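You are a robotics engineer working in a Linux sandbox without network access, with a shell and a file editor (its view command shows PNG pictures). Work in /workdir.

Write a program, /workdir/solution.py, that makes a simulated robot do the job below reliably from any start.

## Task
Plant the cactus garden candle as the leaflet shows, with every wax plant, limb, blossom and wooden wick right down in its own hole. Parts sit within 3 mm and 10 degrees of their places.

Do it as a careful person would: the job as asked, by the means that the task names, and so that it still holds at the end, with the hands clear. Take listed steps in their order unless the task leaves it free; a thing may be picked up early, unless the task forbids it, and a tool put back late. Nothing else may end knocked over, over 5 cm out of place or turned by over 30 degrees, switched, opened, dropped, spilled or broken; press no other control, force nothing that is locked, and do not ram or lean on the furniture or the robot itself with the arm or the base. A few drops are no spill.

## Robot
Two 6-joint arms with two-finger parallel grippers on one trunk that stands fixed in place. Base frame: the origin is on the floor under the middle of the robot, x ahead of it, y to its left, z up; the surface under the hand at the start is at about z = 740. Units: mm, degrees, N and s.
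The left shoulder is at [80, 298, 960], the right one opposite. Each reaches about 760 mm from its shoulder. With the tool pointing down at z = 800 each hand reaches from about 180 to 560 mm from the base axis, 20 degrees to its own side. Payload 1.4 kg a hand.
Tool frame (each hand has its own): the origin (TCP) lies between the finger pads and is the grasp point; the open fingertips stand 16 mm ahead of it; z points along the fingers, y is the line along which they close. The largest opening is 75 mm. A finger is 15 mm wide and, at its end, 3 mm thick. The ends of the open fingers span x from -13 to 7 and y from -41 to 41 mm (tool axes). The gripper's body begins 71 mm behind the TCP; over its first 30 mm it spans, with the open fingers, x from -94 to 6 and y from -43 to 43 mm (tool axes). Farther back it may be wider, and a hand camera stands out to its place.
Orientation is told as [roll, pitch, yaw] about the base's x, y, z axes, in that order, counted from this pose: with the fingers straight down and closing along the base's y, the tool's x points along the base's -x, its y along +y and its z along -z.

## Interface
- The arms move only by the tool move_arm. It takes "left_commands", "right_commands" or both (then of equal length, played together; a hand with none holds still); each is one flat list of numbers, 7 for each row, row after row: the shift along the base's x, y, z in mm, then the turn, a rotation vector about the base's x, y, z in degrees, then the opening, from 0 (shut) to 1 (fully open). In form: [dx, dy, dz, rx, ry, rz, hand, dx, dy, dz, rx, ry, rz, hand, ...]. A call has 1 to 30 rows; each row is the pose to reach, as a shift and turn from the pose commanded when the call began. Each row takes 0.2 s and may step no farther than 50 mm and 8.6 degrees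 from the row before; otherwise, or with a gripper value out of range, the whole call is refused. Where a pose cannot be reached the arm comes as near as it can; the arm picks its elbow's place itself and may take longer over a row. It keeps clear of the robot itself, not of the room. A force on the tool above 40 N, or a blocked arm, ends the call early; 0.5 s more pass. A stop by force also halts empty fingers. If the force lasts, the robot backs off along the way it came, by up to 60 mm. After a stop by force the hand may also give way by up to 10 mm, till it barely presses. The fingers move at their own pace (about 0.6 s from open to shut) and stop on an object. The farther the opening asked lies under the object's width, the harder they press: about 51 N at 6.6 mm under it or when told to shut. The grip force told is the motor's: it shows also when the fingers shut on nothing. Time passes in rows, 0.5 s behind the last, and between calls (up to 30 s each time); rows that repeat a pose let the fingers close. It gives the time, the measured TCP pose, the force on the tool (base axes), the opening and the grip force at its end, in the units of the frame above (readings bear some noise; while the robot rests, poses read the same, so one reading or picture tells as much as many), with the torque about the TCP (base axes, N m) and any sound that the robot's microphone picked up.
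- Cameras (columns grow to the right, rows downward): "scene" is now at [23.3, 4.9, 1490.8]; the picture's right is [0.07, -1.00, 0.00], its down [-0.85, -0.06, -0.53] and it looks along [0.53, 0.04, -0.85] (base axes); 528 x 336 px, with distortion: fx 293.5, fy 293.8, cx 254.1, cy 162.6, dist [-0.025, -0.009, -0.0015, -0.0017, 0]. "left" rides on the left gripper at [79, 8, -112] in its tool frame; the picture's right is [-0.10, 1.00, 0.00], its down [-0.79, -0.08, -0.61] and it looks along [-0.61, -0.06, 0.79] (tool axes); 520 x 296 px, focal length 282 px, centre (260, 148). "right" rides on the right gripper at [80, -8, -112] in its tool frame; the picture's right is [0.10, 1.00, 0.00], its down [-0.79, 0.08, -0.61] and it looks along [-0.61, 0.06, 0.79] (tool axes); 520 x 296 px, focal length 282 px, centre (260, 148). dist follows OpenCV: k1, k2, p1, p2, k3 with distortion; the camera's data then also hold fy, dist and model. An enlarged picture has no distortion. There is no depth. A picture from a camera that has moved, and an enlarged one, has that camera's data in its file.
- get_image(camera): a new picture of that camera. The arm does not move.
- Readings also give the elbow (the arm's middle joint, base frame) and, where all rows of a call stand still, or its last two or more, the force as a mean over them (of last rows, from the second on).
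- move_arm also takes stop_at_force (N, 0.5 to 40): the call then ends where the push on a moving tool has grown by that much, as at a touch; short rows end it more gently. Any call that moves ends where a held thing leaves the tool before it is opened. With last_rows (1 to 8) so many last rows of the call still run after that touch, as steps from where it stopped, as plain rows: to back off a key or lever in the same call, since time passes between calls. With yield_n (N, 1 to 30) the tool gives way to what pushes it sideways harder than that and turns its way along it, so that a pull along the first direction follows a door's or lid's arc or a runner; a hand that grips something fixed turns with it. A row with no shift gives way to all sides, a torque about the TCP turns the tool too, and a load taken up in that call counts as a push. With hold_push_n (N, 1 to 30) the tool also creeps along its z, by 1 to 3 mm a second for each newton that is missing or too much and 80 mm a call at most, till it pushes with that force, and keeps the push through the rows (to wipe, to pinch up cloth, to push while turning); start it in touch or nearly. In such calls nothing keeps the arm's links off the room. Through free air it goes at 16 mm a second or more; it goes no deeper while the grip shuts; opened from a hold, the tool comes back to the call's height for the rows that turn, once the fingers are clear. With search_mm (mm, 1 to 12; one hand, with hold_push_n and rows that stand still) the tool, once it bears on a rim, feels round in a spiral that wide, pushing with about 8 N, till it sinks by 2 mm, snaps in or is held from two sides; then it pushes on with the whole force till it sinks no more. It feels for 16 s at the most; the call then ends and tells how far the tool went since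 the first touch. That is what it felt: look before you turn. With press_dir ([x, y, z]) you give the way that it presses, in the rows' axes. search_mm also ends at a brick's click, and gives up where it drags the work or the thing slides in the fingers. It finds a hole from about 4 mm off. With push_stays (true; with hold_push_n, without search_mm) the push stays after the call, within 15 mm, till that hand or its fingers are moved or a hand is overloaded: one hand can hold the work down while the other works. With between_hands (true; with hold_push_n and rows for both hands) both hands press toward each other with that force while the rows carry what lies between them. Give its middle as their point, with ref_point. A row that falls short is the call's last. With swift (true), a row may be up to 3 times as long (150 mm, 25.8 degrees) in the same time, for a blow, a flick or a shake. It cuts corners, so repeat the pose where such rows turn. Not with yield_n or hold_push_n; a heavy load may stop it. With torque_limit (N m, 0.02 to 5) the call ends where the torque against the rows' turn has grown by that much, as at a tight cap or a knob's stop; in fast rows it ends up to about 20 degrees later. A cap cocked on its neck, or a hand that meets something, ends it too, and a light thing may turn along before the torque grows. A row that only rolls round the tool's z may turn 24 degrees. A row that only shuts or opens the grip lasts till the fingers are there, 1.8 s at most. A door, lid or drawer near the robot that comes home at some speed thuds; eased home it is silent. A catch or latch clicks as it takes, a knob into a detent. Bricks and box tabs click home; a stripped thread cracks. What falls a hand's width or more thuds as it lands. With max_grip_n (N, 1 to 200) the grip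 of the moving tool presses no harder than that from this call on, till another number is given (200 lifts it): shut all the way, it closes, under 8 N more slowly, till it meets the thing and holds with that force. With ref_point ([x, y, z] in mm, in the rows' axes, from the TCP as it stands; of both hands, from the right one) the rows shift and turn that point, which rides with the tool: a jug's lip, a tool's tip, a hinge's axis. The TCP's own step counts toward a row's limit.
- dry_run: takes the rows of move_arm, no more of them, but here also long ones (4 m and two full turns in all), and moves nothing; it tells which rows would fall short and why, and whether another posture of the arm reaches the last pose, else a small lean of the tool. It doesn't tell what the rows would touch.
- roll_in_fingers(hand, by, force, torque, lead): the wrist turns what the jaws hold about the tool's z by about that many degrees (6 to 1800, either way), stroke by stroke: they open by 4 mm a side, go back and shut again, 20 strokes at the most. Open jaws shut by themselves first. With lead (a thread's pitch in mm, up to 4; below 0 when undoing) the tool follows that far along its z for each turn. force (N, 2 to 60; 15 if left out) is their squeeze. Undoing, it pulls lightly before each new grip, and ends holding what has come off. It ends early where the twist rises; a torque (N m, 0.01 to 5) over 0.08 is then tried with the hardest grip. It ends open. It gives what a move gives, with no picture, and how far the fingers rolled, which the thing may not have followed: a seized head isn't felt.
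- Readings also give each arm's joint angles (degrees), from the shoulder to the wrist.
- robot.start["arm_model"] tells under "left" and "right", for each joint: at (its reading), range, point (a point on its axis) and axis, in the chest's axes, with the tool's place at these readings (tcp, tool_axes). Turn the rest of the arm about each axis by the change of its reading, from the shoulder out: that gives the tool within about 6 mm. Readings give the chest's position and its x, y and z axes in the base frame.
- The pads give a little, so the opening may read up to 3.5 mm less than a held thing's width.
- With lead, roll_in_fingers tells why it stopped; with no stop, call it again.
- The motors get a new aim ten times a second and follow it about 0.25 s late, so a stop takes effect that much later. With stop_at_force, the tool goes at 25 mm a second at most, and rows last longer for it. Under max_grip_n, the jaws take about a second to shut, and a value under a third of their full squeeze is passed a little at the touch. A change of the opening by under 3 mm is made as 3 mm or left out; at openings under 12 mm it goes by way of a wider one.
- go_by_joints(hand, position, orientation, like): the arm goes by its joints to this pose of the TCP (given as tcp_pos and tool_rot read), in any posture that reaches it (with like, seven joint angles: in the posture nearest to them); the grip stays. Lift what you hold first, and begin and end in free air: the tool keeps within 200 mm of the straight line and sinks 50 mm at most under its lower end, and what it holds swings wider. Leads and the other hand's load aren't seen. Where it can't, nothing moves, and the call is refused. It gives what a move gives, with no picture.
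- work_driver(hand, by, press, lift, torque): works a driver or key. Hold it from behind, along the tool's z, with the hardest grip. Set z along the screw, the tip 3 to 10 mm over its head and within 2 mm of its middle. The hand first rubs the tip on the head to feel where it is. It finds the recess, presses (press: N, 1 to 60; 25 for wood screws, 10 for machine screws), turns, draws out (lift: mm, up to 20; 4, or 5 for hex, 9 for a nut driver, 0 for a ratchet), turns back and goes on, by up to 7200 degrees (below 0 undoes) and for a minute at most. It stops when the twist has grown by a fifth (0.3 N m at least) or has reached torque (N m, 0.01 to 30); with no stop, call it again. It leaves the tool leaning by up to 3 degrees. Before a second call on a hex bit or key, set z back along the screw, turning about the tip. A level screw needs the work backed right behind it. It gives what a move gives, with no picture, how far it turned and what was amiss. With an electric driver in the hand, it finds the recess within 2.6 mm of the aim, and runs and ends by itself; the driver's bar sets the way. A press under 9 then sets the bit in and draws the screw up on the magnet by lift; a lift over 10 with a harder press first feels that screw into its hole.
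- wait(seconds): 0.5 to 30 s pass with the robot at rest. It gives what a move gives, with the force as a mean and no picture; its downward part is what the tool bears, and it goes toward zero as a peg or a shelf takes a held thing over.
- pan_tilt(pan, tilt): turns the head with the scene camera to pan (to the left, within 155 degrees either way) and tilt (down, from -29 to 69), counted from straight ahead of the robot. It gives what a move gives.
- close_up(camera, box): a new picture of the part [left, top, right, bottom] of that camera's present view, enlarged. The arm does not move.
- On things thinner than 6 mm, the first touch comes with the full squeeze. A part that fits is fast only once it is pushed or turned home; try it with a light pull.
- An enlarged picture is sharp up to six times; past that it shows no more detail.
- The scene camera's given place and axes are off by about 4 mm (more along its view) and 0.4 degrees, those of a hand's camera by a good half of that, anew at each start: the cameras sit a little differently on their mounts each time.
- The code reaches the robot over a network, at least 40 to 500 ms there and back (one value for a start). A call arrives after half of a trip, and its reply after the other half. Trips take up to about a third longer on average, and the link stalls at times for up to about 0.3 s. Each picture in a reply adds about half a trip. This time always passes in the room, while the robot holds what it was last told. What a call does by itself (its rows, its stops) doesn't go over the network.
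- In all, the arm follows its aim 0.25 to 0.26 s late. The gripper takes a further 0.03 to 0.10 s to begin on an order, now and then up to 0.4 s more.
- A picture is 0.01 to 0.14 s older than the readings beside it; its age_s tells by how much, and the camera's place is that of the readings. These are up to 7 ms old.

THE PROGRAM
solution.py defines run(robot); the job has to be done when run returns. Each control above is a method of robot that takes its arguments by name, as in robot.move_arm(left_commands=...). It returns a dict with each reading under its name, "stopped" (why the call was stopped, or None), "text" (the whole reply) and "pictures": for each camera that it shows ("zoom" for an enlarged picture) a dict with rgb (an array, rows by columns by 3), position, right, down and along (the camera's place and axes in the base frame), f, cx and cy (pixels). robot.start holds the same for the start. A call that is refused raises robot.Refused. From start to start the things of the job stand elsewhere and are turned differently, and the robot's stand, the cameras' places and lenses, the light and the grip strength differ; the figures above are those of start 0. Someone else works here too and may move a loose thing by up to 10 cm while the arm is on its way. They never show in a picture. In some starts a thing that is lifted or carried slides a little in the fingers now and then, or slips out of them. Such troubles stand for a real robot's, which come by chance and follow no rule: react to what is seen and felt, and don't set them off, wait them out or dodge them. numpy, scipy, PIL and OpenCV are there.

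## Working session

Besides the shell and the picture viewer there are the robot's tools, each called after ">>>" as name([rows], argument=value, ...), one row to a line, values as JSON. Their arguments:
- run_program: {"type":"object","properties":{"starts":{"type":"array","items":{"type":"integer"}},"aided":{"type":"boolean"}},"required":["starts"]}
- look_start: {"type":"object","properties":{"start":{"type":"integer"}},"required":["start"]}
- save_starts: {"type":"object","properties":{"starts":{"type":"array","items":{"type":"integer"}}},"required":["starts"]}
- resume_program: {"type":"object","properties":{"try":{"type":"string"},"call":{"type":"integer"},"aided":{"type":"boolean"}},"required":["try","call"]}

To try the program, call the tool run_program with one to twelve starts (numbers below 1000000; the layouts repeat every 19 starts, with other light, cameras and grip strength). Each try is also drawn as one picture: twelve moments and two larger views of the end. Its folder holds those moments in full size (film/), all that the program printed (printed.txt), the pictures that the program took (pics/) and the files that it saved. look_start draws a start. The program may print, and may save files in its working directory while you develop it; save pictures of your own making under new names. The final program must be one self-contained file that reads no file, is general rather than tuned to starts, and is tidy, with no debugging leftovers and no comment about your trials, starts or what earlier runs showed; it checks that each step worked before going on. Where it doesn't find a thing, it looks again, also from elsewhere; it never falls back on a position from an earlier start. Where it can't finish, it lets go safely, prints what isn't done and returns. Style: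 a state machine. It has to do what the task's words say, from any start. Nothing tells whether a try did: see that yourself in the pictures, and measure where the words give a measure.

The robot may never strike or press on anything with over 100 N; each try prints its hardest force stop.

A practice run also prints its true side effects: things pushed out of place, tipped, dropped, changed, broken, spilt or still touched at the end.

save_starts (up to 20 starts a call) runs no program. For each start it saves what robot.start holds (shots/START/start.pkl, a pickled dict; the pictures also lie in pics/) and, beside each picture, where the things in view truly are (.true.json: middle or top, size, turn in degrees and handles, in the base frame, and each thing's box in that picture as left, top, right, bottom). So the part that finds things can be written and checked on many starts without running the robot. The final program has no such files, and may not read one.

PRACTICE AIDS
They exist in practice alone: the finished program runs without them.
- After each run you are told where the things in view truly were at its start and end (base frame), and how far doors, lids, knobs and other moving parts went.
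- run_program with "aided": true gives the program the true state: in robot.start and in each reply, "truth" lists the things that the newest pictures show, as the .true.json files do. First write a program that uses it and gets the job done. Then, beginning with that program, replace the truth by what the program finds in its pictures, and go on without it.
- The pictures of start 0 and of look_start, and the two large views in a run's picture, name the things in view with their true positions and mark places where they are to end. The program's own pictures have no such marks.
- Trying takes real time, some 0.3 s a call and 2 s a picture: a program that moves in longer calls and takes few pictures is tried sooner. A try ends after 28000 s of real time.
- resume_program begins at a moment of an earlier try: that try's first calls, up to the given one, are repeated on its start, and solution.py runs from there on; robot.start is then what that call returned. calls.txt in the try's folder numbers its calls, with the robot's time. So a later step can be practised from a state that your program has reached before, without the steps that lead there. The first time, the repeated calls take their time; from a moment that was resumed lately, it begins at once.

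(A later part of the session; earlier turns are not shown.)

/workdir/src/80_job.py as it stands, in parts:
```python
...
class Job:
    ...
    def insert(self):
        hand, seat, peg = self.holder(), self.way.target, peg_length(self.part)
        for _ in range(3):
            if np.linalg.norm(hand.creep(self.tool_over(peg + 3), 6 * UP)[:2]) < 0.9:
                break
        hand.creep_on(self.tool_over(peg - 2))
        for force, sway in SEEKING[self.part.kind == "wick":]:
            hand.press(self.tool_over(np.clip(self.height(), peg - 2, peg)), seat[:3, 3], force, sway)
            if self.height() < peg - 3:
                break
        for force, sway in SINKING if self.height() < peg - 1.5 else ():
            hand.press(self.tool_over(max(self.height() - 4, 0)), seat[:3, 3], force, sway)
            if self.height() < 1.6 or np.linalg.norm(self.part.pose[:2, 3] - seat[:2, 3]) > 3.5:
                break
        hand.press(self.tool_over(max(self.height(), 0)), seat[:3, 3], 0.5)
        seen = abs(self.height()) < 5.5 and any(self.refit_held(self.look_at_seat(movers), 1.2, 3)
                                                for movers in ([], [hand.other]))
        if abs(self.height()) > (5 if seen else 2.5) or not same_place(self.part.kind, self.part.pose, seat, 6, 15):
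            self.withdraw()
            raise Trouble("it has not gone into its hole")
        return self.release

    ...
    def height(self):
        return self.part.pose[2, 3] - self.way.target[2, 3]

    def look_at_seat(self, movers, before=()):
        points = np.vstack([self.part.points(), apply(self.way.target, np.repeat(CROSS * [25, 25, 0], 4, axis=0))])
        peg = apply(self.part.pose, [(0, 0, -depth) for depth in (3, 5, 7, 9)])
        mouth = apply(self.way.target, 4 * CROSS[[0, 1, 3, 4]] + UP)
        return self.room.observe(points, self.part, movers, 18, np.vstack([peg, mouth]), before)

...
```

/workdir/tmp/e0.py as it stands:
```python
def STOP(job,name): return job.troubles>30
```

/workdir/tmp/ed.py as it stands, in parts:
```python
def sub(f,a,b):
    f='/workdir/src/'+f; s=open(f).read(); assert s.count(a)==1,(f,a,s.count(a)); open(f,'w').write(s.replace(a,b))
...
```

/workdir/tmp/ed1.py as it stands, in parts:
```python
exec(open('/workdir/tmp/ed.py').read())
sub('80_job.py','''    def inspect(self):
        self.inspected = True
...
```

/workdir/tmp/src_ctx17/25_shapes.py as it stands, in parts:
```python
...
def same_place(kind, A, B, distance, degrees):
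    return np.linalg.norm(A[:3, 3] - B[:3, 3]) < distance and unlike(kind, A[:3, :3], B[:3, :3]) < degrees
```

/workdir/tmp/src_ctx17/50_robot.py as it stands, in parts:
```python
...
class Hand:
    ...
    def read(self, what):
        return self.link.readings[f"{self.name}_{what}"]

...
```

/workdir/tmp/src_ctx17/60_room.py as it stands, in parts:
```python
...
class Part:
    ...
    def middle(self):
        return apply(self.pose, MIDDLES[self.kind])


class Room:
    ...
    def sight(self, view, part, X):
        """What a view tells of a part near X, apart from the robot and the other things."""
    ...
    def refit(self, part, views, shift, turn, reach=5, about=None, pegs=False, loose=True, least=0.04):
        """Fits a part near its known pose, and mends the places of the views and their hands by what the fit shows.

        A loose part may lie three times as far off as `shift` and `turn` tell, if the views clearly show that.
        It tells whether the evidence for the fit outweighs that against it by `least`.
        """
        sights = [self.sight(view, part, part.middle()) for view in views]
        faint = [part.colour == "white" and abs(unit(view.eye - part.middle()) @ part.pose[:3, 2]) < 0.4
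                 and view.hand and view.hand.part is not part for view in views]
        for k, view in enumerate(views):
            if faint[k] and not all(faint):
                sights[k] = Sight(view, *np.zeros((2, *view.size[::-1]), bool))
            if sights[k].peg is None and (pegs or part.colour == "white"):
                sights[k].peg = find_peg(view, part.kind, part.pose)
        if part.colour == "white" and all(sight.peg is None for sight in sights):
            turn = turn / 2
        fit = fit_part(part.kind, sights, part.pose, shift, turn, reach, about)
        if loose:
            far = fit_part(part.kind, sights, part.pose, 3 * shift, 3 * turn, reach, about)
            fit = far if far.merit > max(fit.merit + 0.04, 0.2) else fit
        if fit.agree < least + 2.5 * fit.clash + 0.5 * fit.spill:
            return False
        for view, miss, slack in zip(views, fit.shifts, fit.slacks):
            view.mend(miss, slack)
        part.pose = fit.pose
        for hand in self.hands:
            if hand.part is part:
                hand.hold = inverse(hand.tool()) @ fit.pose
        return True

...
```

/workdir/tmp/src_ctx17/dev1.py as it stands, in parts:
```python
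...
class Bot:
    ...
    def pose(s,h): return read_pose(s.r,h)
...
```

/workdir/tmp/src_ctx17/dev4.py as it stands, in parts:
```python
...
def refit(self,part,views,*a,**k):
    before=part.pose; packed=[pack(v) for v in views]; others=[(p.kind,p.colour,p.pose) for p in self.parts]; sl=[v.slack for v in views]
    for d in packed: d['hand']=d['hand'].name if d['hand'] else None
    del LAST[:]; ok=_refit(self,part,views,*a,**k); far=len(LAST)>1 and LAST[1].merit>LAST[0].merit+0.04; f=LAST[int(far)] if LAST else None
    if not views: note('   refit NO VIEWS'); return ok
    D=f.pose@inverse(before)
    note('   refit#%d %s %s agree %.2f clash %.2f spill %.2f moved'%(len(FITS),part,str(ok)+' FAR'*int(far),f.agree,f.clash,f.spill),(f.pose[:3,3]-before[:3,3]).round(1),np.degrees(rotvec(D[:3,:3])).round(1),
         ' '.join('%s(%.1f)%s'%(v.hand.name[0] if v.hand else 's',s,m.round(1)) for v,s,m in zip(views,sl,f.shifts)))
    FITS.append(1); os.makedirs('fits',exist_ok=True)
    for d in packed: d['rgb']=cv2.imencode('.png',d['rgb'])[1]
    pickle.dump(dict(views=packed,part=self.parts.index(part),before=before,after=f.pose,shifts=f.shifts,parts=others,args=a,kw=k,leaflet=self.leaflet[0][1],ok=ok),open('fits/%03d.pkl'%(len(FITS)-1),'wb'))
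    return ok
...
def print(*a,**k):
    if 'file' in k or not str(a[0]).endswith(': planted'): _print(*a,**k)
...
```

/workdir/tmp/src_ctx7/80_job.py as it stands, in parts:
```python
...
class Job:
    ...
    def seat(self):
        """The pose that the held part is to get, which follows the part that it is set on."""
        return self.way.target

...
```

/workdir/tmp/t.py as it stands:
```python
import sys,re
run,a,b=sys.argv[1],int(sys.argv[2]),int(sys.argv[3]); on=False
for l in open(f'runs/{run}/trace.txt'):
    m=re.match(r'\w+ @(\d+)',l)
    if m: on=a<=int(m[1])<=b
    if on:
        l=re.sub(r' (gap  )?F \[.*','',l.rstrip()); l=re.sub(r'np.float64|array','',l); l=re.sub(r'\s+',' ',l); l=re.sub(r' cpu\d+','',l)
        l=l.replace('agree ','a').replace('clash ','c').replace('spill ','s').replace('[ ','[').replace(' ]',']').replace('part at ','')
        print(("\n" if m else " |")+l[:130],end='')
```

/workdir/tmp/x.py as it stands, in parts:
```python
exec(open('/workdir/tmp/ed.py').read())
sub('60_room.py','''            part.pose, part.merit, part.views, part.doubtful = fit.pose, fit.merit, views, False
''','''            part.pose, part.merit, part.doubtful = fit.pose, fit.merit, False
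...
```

```bash
cd /workdir && cat > tmp/m2.py <<'E'
import re,glob,collections,numpy as np
rows=[]
for d in sorted(glob.glob('runs/05[4-9]_start*/trace.txt')+glob.glob('runs/06[0-68-9]_start*/trace.txt')+glob.glob('runs/07*_start*/trace.txt')):
    T=open(d).read()
    for m in re.finditer(r'\ninsert @(\d+)(.*?)\n(release|recover) @\d+(.*?)\n(?=take_stock|recover|check_hold|set_down)',T,re.S):
        body=m[2]; pr=re.findall(r'press (\S+) (\S+) part at \[(.*?)\]',body)
        if not pr: continue
        pos=np.array(pr[-1][2].split(),float); rot=np.zeros(3); name='?'; ag=-1; far=''
        for f in re.finditer(r'refit#(\d+) (.*?) (True|False)( FAR)? agree (\S+) clash (\S+) spill (\S+) moved \[(.*?)\] \[(.*?)\]',body):
            name=f[2]
            if f[3]=='True': mv=np.array(f[8].split(),float); pos=pos+mv; rot=np.array(f[9].split(),float); ag=float(f[5]); far=f[4] or ''
        if m[3]=='release': rows.append((d.split('/')[1],m[1],name,np.linalg.norm(pos[:2]),pos[2],np.linalg.norm(rot),ag,far,'TROUBLE' in m[4],pr[-2][2]))
print(len(rows))
bad=[r for r in rows if r[8]]; good=[r for r in rows if not r[8]]
for r in bad: print('BAD',r[:3],np.round(r[3:7],2),r[7],r[9])
G=np.array([r[3:6] for r in good]); print(np.percentile(G,[50,90,99,99.7,100],axis=0).round(1))
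for r in good:
    if r[3]>3.6 or r[5]>9 or r[4]>4: print('ok ',r[:3],np.round(r[3:7],2),r[7],r[9])
E
python tmp/m2.py; python tmp/f.py 072_start171 - 99 100 101 102
```

```text
1105
BAD ('054_start112', '627', 'green plump rosette') [3.4  0.8  0.92 0.34]   3.8  0.5 -1.4
BAD ('064_start115', '1322', 'yellow blossom') [1.36 0.4  0.61 0.41]   1.   0.6 -0. 
BAD ('072_start171', '1162', 'lime small pad') [ 7.    2.4  17.42  0.12]  FAR  0.6 -4.   3.3
[[ 0.9  0.7  0.5]
 [ 1.9  1.8  1.6]
 [ 3.4  3.6  4.5]
 [ 4.7  4.5  8.7]
 [ 7.7  6.1 19.6]]
ok  ('054_start110', '2175', 'green arm') [4.52 1.6  0.58 0.12]   1.7 -2.4  0.9
ok  ('054_start111', '815', 'white pale rosette') [4.55 2.2  0.14 0.27]   0.4 -0.6 -0.3
ok  ('054_start112', '578', 'purple leafy rosette') [ 1.97  6.1  19.65  0.2 ]  FAR -2.3 -2.6 -0. 
ok  ('064_start115', '913', 'blue plump rosette') [0.54 4.6  0.33 0.24]  -0.   0.5  3.8
ok  ('064_start115', '1158', 'lime small pad') [3.67 3.7  0.59 0.24]  3.3 2.1 4.4
ok  ('066_start131', '932', 'green arm') [ 3.61 -0.3   1.17  0.1 ]   1.2 -3.4  0.8
ok  ('066_start132', '734', 'purple leafy rosette') [0.5  4.1  0.59 0.17]  -0.2  0.6  1.2
ok  ('066_start133', '1499', 'lime small pad') [2.82 5.1  0.81 0.16]  1.7 1.3 3.7
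ok  ('066_start134', '962', 'green arm') [7.52 0.3  7.28 0.16]  FAR 0.1 2.  1. 
ok  ('068_start136', '935', 'white pale rosette') [ 4.7  -1.9   0.1   0.11]  0.5 1.3 0.1
ok  ('069_start143', '995', 'lime small pad') [3.05 4.2  0.94 0.32]   1.  -3.5  3.7
ok  ('069_start148', '1217', 'lime small pad') [6.84 4.6  8.81 0.18]  FAR 2.3 0.1 1.8
ok  ('071_start160', '1211', 'lime small pad') [4.22 1.8  0.42 0.14]  -1.9 -5.1  2. 
ok  ('072_start171', '1053', 'lime small pad') [4.1  0.8  1.   0.07]  -0.1 -0.9  0. 
ok  ('072_start172', '856', 'blue plump rosette') [0.67 4.1  0.32 0.22]  0.  0.9 3.2
ok  ('072_start172', '1033', 'green arm') [ 7.72 -1.5   9.78  0.14]  FAR 0.3 2.8 0. 
```

View /workdir/tmp/o.png

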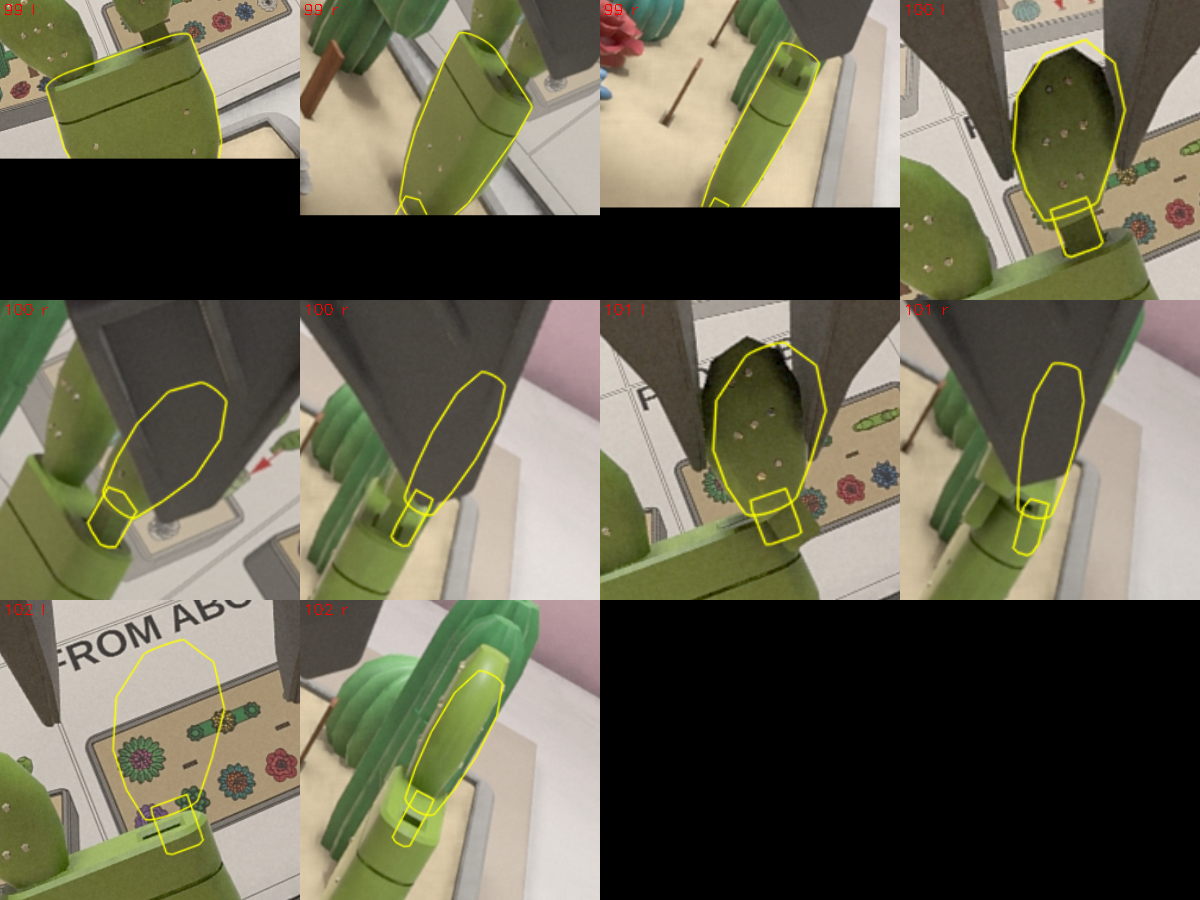

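```bash
cd /workdir && grep -n "def same_place" -A10 src/*.py && python - <<'E'
exec(open('/workdir/tmp/ed.py').read())
sub('80_job.py','''            if self.height() < 1.6 or np.linalg.norm(self.part.pose[:2, 3] - seat[:2, 3]) > 3.5:
''','''            if self.height() < 1.6 or self.astray() > 3.5:
''')
sub('80_job.py','''        if abs(self.height()) > (5 if seen else 2.5) or not same_place(self.part.kind, self.part.pose, seat, 6, 15):
''','''        down = abs(self.height()) < (5 if seen else 2.5) and self.astray() < 5.5
        if not down or not same_place(self.part.kind, self.part.pose, seat, 6, 15):
''')
sub('80_job.py','''    def look_at_seat(''','''    def astray(self):
        return np.linalg.norm(self.part.pose[:2, 3] - self.way.target[:2, 3])

    def look_at_seat(''')
sub('60_room.py','''        sights = [self.sight(view, part, part.middle()) for view in views]
        faint =''','''        if not views:
            return False
        sights = [self.sight(view, part, part.middle()) for view in views]
        faint =''')
E
python tmp/t.py 072_start167 264 300 | cut -c1-400; python tmp/t.py 072_start169 230 330 | cut -c1-400;  python tmp/t.py 072_start171 1189 1600 | cut -c1-250
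```

```text
src/25_shapes.py:111:def same_place(kind, A, B, distance, degrees):
src/25_shapes.py-112-    return np.linalg.norm(A[:3, 3] - B[:3, 3]) < distance and unlike(kind, A[:3, :3], B[:3, :3]) < degrees

choose @264 t291
pick @264 t291 green large barrel left cost 14.8 lean 46 w 50 at [203. 253. 763.] tilt 86 | l creep [0.3 -0.1 -0.5] |Traceback (most recent call last): | File "solution.py", line 2820, in drive | try: state=state() | ~~~~~^^ | File "solution.py", line 2422, in pick | self.seize(self.way.hand, self.way.grasp, self.way.width) | ~~~~~~~~~~^^^^^^^^^^^^^^^^^^^^^^^^^^^^^^^^^^^^^^^^^^^^^^^ | File "soluti
recover @270 t316
take_stock @271 t318 | holes 10.0 shift 0.1
choose @279 t328
pick @279 t328 green large barrel left cost 15.7 lean 46 w 50 at [203. 253. 763.] tilt 86 | l creep [0.3 0.3 -0.4] | refit#0 green large barrel True a0.23 c0.00 s0.00 moved [0.3 0.1 0.1] [0.1 -0.2 0.2] l(2.0)[-1.6 0.] | l creep [-1.3 1.1 -2.4] | l creep [-0.6 -0.2 -2.1] | l creep [0.7 0.5 -2.2] | closed left 47.5 16.4 | press -1 1 [2.5 -0.8 17.5] | withdraw True 28
check_hold @292 t369 | closed left 47.5 16.1 | refit#1 green large barrel True a0.23 c0.00 s0.00 moved [0.6 -0.7 -0.1] [0. 0.1 -0.2] l(1.0)[-0.2 -0.5]
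plan_on @294 t369
line_up @294 t369 cost 5.8 lean 48 to [-150. 275. 763.] | l creep [3.9 -1.7 4.4] | refit#2 green large barrel True a0.43 c0.00 s0.00 moved [-0.3 -1.8 -1.2] [-1.9 4. -2.9] l(0.4)[-0.1 0.2] r(0.5)[-0.2 0.] r(0.5)[-

choose @236 t274
pick @236 t274 green large barrel left cost 0.7 lean 3 w 50 at [30. 220. 758.] tilt 31 | l creep [1.1 -0.5 1.6] | refit#0 green large barrel True FAR a0.40 c0.04 s0.00 moved [0.8 -1.2 -2.4] [1.5 -0.1 0.3] l(2.0)[0.2 -1.8] | l creep [1.9 -1.6 3.1] | l creep [-1.3 0.2 -1.5] | l creep [1.7 -0.3 2.] | closed left 45.5 15.8 | withdraw True 35
check_hold @248 t300 | closed left 45.1 15.1 | refit#1 green large barrel False FAR a0.22 c0.01 s0.10 moved [-1.4 -7.3 -2.6] [-9.6 -3.7 -0.6] l(1.7)[-0.2 0.4] | refit#2 green large barrel False a0.13 c0.10 s0.04 moved [-1.4 -0.1 4.5] [-4.9 4.8 0.6] l(1.7)[0.9 0.] r(0.5)[-0.5 0.3]
show @257 t307 | refit#3 green large barrel True a0.29 c0.02 s0.03 moved [0.1 0.1 -0.2] [0.1 -0.7 0.1] l(0.4)[0.2 0.1] r(0.4)[-0.1 0.3] s(1.0)[-0.
plan_on @268 t322
line_up @268 t322 cost 3.5 lean 36 to [-150. 200. 763.] | l creep [3.7 -3. 4.3] | refit#4 green large barrel True a0.14 c0.02 s0.11 moved [1.8 -1.7 1.] [-1.6 -3.9 0.2] l(0.4)[-0.2 -0.4] r(0.5)[-0.3 0.3] r(0.5)[-
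insert @280 t342 | l creep [1. 0.7 0.4] | l creep [-0.9 0.2 -0.4] | l creep [0.3 -1. 0.8] | press 1.5 0 [0.4 -0.5 8.9] | press 0.8 2.5 [-0.5 0.3 9.] | press 0.8 4 [-0.5 -0.1 8.7] | press 1.0 5.5 [-0.8 -0.4 8.8] | press 0.5 0 [-0.7 0.7 8.7] | withdraw True 33 | TROUBLE it has not gone into its hole
recover @291 t386
check_hold @292 t387 | closed left 45.1 15.8 | refit#5 green large barrel False a0.17 c0.05 s0.08 moved [0.9 -0.4 0.1] [-0. -1.9 0.] l(0.4)[0. -0.1] r(0.4)[-0.1 0.2] | refit#6 green large barrel False FAR a0.14 c0.08 s0.07 moved [0.5 3.1 0.2] [5.4 1.5 4.9] l(0.4)[-0.6 -0.3] r(0.5)[-0.9 0.2]
show @301 t392 | refit#7 green large barrel True a0.40 c0.03 s0.01 moved [-0.5 -0.1 0.9] [-3. -0.2 -2.3] l(0.4)[0.1 -0.] r(0.4)[0.2 -0.] s(1.0)[-2
plan_on @312 t399
line_up @312 t399 cost 1.2 lean 20 to [26. 98. 783.] | l creep [1.4 -1.3 4.] | refit#8 green large barrel True a0.29 c0.01 s0.03 moved [-2.8 -2.7 2.4] [-4.1 4.9 0.5] l(0.4)[0.2 0.1] r(0.5)[-0.5 1.1] r(0.5)[0.
insert @325 t422 | l creep [1.3 -1.1 4.1] | l creep [1.4 -0.5 0.6] | l creep [-1.3 -0.3 -0.2] | press 1.5 0 [-1.7 -0.7 1.1] | press 1.5 0 [-1.4 -1.3 0.5] | press 0.5 0 [-0.7 -0.4 1.2] | refit#9 green large barrel True a0.28 c0.00 s0.10 moved [1. 0.9 -0.8] [0.7 -1.2 -0.] l(0.4)[-0. -0.1]

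take_stock @1189 t1901 | holes 12.0 shift 0.1 | identify lime [30. -106. 849.] [] | identify lime [-9. -128. 795.] [('lime small pad', ([5.6, -121.7, 788.6]), ([-0.98, -0.22, -0.01]), (0.84))]
choose @1235 t1964
pick @1235 t1964 lime small pad right cost 26.6 lean 22 w 24 at [6. -122. 789.] tilt 91 | r creep [-0.4 -0.3 -0.9] | refit#104 lime small pad True a0.64 c0.00 s0.00 moved [0.3 0.3 -0.] [0.9 -0. 0.7] l(0.5)[-0.1 -0.1] r(2.0)[-1.7 0.5] s(1.0)[-0.3  | r
check_hold @1249 t1999 | closed right 18.7 15.9 | refit#105 lime small pad False a0.14 c0.04 s0.06 moved [0.3 -1.4 1.7] [-0.9 1.5 -0.1] l(0.5)[-0. 0.4] r(1.0)[-0.8 -0.] s(1.0)[-1. | refit#106 lime small pad True FAR a0.29 c0.00 s0.02 moved [4.3 -7.4 
plan_on @1256 t1999
set_down @1256 t1999 | r creep [2.6 1.7 3.3]
take_stock @1264 t2024 | holes 12.0 shift 0.1 | identify lime [-152. -100. 758.] [('lime small pad', ([-136.2, -101.3, 754.]), ([-0.92, -0.38, -0.01]), (0.98))]
choose @1279 t2043
pick @1279 t2043 lime small pad left cost 16.7 lean 1 w 24 at [-136. -101. 754.] tilt 91 | l creep [1.1 1.1 0.3] | refit#107 lime small pad True a0.73 c0.00 s0.00 moved [0.2 0.2 0.] [0.7 0.1 -0.7] l(0.4)[0. -0.] s(1.0)[-0.2 -0.2] | l creep [0.1 0.1 1
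check_hold @1292 t2089 | closed left 19.7 18.8 | refit#108 lime small pad True a0.32 c0.00 s0.13 moved [0.2 -1.6 0.5] [2.4 -3. -5.] l(0.4)[0. -0.2] s(1.0)[0.3 -0.9]
plan_on @1295 t2089
hand_over @1295 t2089 cost 10.0 w 10 | !! stopped in row 5 (left hand): the held thing left the tool; the commanded pose is now the measured one [] | anchor left 0.0 | TROUBLE the left arm did not get through: stopped in row 5 (left hand): the held t
recover @1298 t2095
take_stock @1301 t2101 | holes 12.0 shift 0.1 | identify lime [-159. -106. 761.] [('lime small pad', ([-144.6, -100.6, 754.]), ([-0.98, -0.21, -0.]), (0.98))]
choose @1324 t2124
pick @1324 t2124 yellow blossom left cost 1.9 lean 45 w 22 at [-79. -216. 757.] tilt 0 | l creep [-0.5 1.2 -0.5] | refit#109 yellow blossom True a0.83 c0.00 s0.00 moved [0.3 -0.1 0.3] [-0.3 -0.1 -0.] l(0.4)[0. 0.2] | l creep [-1.8 1.5 -2.2] | l creep
check_hold @1338 t2157 | closed left 19.9 18.1 | refit#110 yellow blossom True a0.34 c0.00 s0.00 moved [-1.1 -0. 0.8] [0.7 -0.3 -0.] l(0.4)[-0.2 0.2] r(0.7)[0.5 -0.5]
plan_on @1342 t2157
line_up @1342 t2157 cost 0.9 lean 45 to [30. 5. 870.] | l creep [0.4 0.1 1.9] | refit#111 green trunk True a0.64 c0.00 s0.00 moved [-0.1 -0. 0.] [-0.4 -0.5 -1.7] l(0.4)[-0.1 -0.] r(2.0)[0. 0.1] | refit#112 green trunk True a0.55 c0.00 s0.00 moved [-0
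insert @1355 t2177 | l creep [0.9 -0.1 0.2] | press 1.5 0 [-3.3 0.9 1.3] | press 1.5 0 [-0.7 0.2 0.5] | press 0.5 0 [-0.6 0.2 1.] | refit#114 yellow blossom False a0.00 c0.00 s0.00 moved [0.6 -0. -0.1] [-0.1 -0.2 -0.] l(0.4)[-0. -0.] r(0.4)[-0.1 -0.1
release @1365 t2190 | refit#116 yellow blossom True a0.61 c0.00 s0.00 moved [-0.3 0.1 -0.3] [-0.6 -0.9 0.] l(0.4)[0. -0.2] r(0.4)[-0.1 0.2]
take_stock @1370 t2198 | holes 12.0 shift 0.1
choose @1378 t2212
pick @1378 t2212 pink blossom left cost 1.7 lean 22 w 22 at [-92. 282. 757.] tilt 0 | l creep [-2. -0.4 0.2] | refit#117 pink blossom True a0.69 c0.00 s0.00 moved [0.3 -0.2 0.3] [-0.6 -0.6 0.2] l(0.4)[-0.1 0.2] s(1.0)[-0.5 0.3] | l creep [-0.5 0.7 -0
check_hold @1389 t2235 | closed left 20.6 18.8 | refit#118 pink blossom True a0.60 c0.00 s0.00 moved [0.1 -0.5 0.3] [-0.2 -1.4 -0.] l(0.4)[-0.1 0.]
plan_on @1391 t2235
line_up @1391 t2235 cost 4.6 lean 22 to [26. 98. 821.] | l creep [0.9 0.2 2.6] | refit#119 green large barrel True a0.85 c0.00 s0.00 moved [0. 0. 0.] [0.1 -0.2 -0.3] l(2.0)[-0.3 1.3] r(2.3)[1.9 1.8] s(1.0)[-0.2 | refit#120 green large barrel True a0.
insert @1405 t2254 | l creep [0.5 0.7 -0.1] | press 1.5 0 [-1. 0.4 5.7] | press 1.5 0 [-0.2 0.5 2.7] | press 1.5 0 [0. 0.8 2.7] | press 1.5 2 [0.2 0.9 2.5] | press 2.5 3 [1.2 0.8 2.4] | press 0.5 0 [1. 0.5 3.2] | refit#122 pink blossom True a0.10 c0.
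release @1416 t2282 | refit#123 pink blossom True a0.68 c0.00 s0.00 moved [-0.1 -0.1 -0.1] [-0.3 -0.5 0.1] l(1.0)[-0.2 0.1] r(0.4)[0.1 0.1] s(1.0)[0.1 
take_stock @1422 t2288 | holes 12.0 shift 0.1
choose @1430 t2302
pick @1430 t2302 orange blossom left cost 2.0 lean 45 w 22 at [-21. -242. 757.] tilt 0 | l creep [-0.2 -0.1 0.2] | refit#124 orange blossom True a0.64 c0.07 s0.00 moved [-0.3 -0.2 0.1] [0.2 -1.5 0.1] l(2.0)[-1.2 3.] r(0.8)[0. -0.2] | l creep [-0.3 1.
check_hold @1443 t2332 | closed left 20.2 17.7 | refit#125 orange blossom True FAR a0.09 c0.00 s0.00 moved [-0.1 -1.7 6.] [-2.5 -5.5 -0.9] l(0.4)[-0. 0.1]
plan_on @1446 t2332
hand_over @1446 t2332 cost 18.2 w 22 | r creep [0.6 -0.3 1.9] | refit#126 orange blossom True a0.24 c0.00 s0.00 moved [0.6 -0.5 0.4] [0.3 -0. -0.] l(2.0)[0.5 0.9] r(2.0)[1.9 2.6] | r creep [0.3 1.7 1.2] | r creep [1.2 -0.7 0.7] | r creep [-0.3 1.9 0.
check_hold @1463 t2373 | closed right 19.9 17.9 | refit#127 orange blossom True a0.21 c0.00 s0.00 moved [-0.2 0.8 -0.4] [0.2 -0.1 -0.1] l(1.5)[-0. -0.1] r(1.4)[-0.8 -1.1] s(1.0)[-
plan_on @1469 t2375
hand_over @1469 t2375 cost 7.6 w 22 | l creep [-0.7 -0. 0.1] | refit#128 orange blossom True a0.33 c0.00 s0.00 moved [1. 2.7 -0.3] [1.9 0.1 -0.4] l(0.4)[-0. 0.2] r(2.0)[-0.9 -1.] s(1.0)[-0.7 0 | l creep [0.5 0.2 0.8] | closed right 20.2 11.4 | closed
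check_hold @1485 t2407 | closed left 19.9 18.8 | refit#129 orange blossom True a0.27 c0.00 s0.00 moved [-0.1 0.7 0.] [-0.3 -0.2 1.1] l(0.4)[0. -0.] r(1.0)[-0.5 0.5] s(1.0)[-1.1 -
plan_on @1491 t2408
line_up @1491 t2408 cost 4.6 lean 23 to [-32. 20. 811.] | l creep [0.8 -1. 1.9] | refit#130 teal small barrel True a0.80 c0.00 s0.01 moved [0.1 -0. 0.1] [0.1 0.3 -0.2] l(0.4)[0. 0.3] r(2.0)[0.5 1.8] s(1.0)[-0.2  | refit#131 teal small barrel True a0.
insert @1507 t2438 | l creep [0.8 -0.8 1.3] | l creep [-1. 0.6 -0.6] | l creep [0.4 -0.6 0.3] | press 1.5 0 [-3.3 -0.2 4.4] | press 1.5 0 [-1.4 0.2 1.5] | press 0.5 0 [-0.9 0.6 1.8] | refit#133 orange blossom False a0.03 c0.00 s0.00 moved [-0.1 -0.1 
release @1521 t2457 | refit#135 orange blossom True a0.59 c0.01 s0.00 moved [0. 0.1 -0.5] [-1.3 -0.5 0.6] l(0.4)[0.1 -0.1] r(0.3)[-0. 0.] s(1.0)[0.1 -0
take_stock @1527 t2466 | holes 12.0 shift 0.1
choose @1536 t2481
pick @1536 t2481 lime small pad left cost 23.1 lean 1 w 24 at [-145. -101. 754.] tilt 90 | l creep [1.1 0.2 2.] | refit#136 lime small pad True a0.76 c0.00 s0.00 moved [0.3 0.1 -0.] [0.8 0.1 -0.8] l(0.4)[-0. -0.] s(1.0)[-0.3 -0.2] | l creep [-0.1 -0.
check_hold @1547 t2506 | closed left 19.2 16.9 | refit#137 lime small pad True FAR a0.29 c0.00 s0.01 moved [-6.2 -4.8 16.9] [10.9 -18.1 -7.2] l(0.4)[-0.1 -0.] s(1.0)[-0.7 -0.1]
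plan_on @1550 t2506
hand_over @1550 t2506 cost 10.2 w 10 | r creep [2.1 1.5 2.1] | refit#138 lime small pad True FAR a0.42 c0.00 s0.00 moved [16.1 -1.6 1.5] [2.6 10.5 -26.3] l(2.0)[0.9 -1.6] r(2.0)[1.2 1.2] s(1.0 | TROUBLE it is not seen before the fingers
recover @1562 t2530
check_hold @1563 t2532 | closed left 19.2 17.0 | refit#139 lime small pad True a0.45 c0.00 s0.00 moved [0.8 -0.5 -0.2] [0.7 0.3 -0.6] l(1.2)[-0.4 0.7] r(1.1)[-0.2 1.3] s(1.0)[-0.
plan_on @1567 t2532
hand_over @1567 t2532 cost 9.5 w 10 | r creep [0.2 -0.4 2.2] | refit#140 lime small pad True a0.36 c0.00 s0.00 moved [0.6 -1.3 -0.] [-0.2 0.1 -0.9] l(0.4)[-0.2 -0.] r(2.0)[1.4 -1.2] s(1.0)[0.1 | r creep [0.2 0.4 -0.3] | closed left 19.2 16.5 | closed
check_hold @1582 t2566 | closed right 8.9 34.2 | refit#141 lime small pad True a0.58 c0.00 s0.00 moved [0.3 0.3 0.5] [0.1 -1.2 -0.3] l(0.4)[0. 0.1] r(1.0)[0.2 0.3] s(1.0)[0. -0.2
plan_on @1587 t2566
line_up @1587 t2566 cost 1.7 lean 69 to [30. -106. 835.] | r creep [2.8 0.9 5.3] | refit#142 lime large pad True a0.52 c0.00 s0.00 moved [0.1 0.1 0.1] [-0.6 0.4 0.4] l(0.4)[0.2 0.2] r(2.0)[0.4 0.5] | refit#143 lime large pad True a0.51 c0.00 s0.00 mo
```

```bash
cd /workdir && python - <<'E'
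exec(open('/workdir/tmp/ed.py').read())
sub('80_job.py','''            if self.height() < 1.6 or self.astray() > 3.5:
''','''            if self.height() < 1.6 or np.linalg.norm(self.part.pose[:2, 3] - seat[:2, 3]) > 3.5:
''')
sub('80_job.py','''        down = abs(self.height()) < (5 if seen else 2.5) and self.astray() < 5.5
        if not down or not same_place(self.part.kind, self.part.pose, seat, 6, 15):
''','''        if abs(self.height()) > (5 if seen else 2.5) or not all(same_place(self.part.kind, self.part.pose, pose, 6, 15)
                                                                for pose in (seat, felt)):
''')
sub('80_job.py','''        seen = abs(self.height()) < 5.5 and''','''        felt = self.part.pose
        seen = abs(self.height()) < 5.5 and''')
sub('80_job.py','''    def astray(self):
        return np.linalg.norm(self.part.pose[:2, 3] - self.way.target[:2, 3])

''','')
E
sh build.sh src/dev3.py src/dev4.py tmp/e0.py && python -c "import ast;ast.parse(open('solution.py').read())"; rm -rf runs/0[2-5]*_start*/pics runs/0[2-5]*_start*/film; du -sh runs; ls -d runs/00[89]_start0/log.pkl
```

```text
24G	runs
runs/008_start0/log.pkl
```

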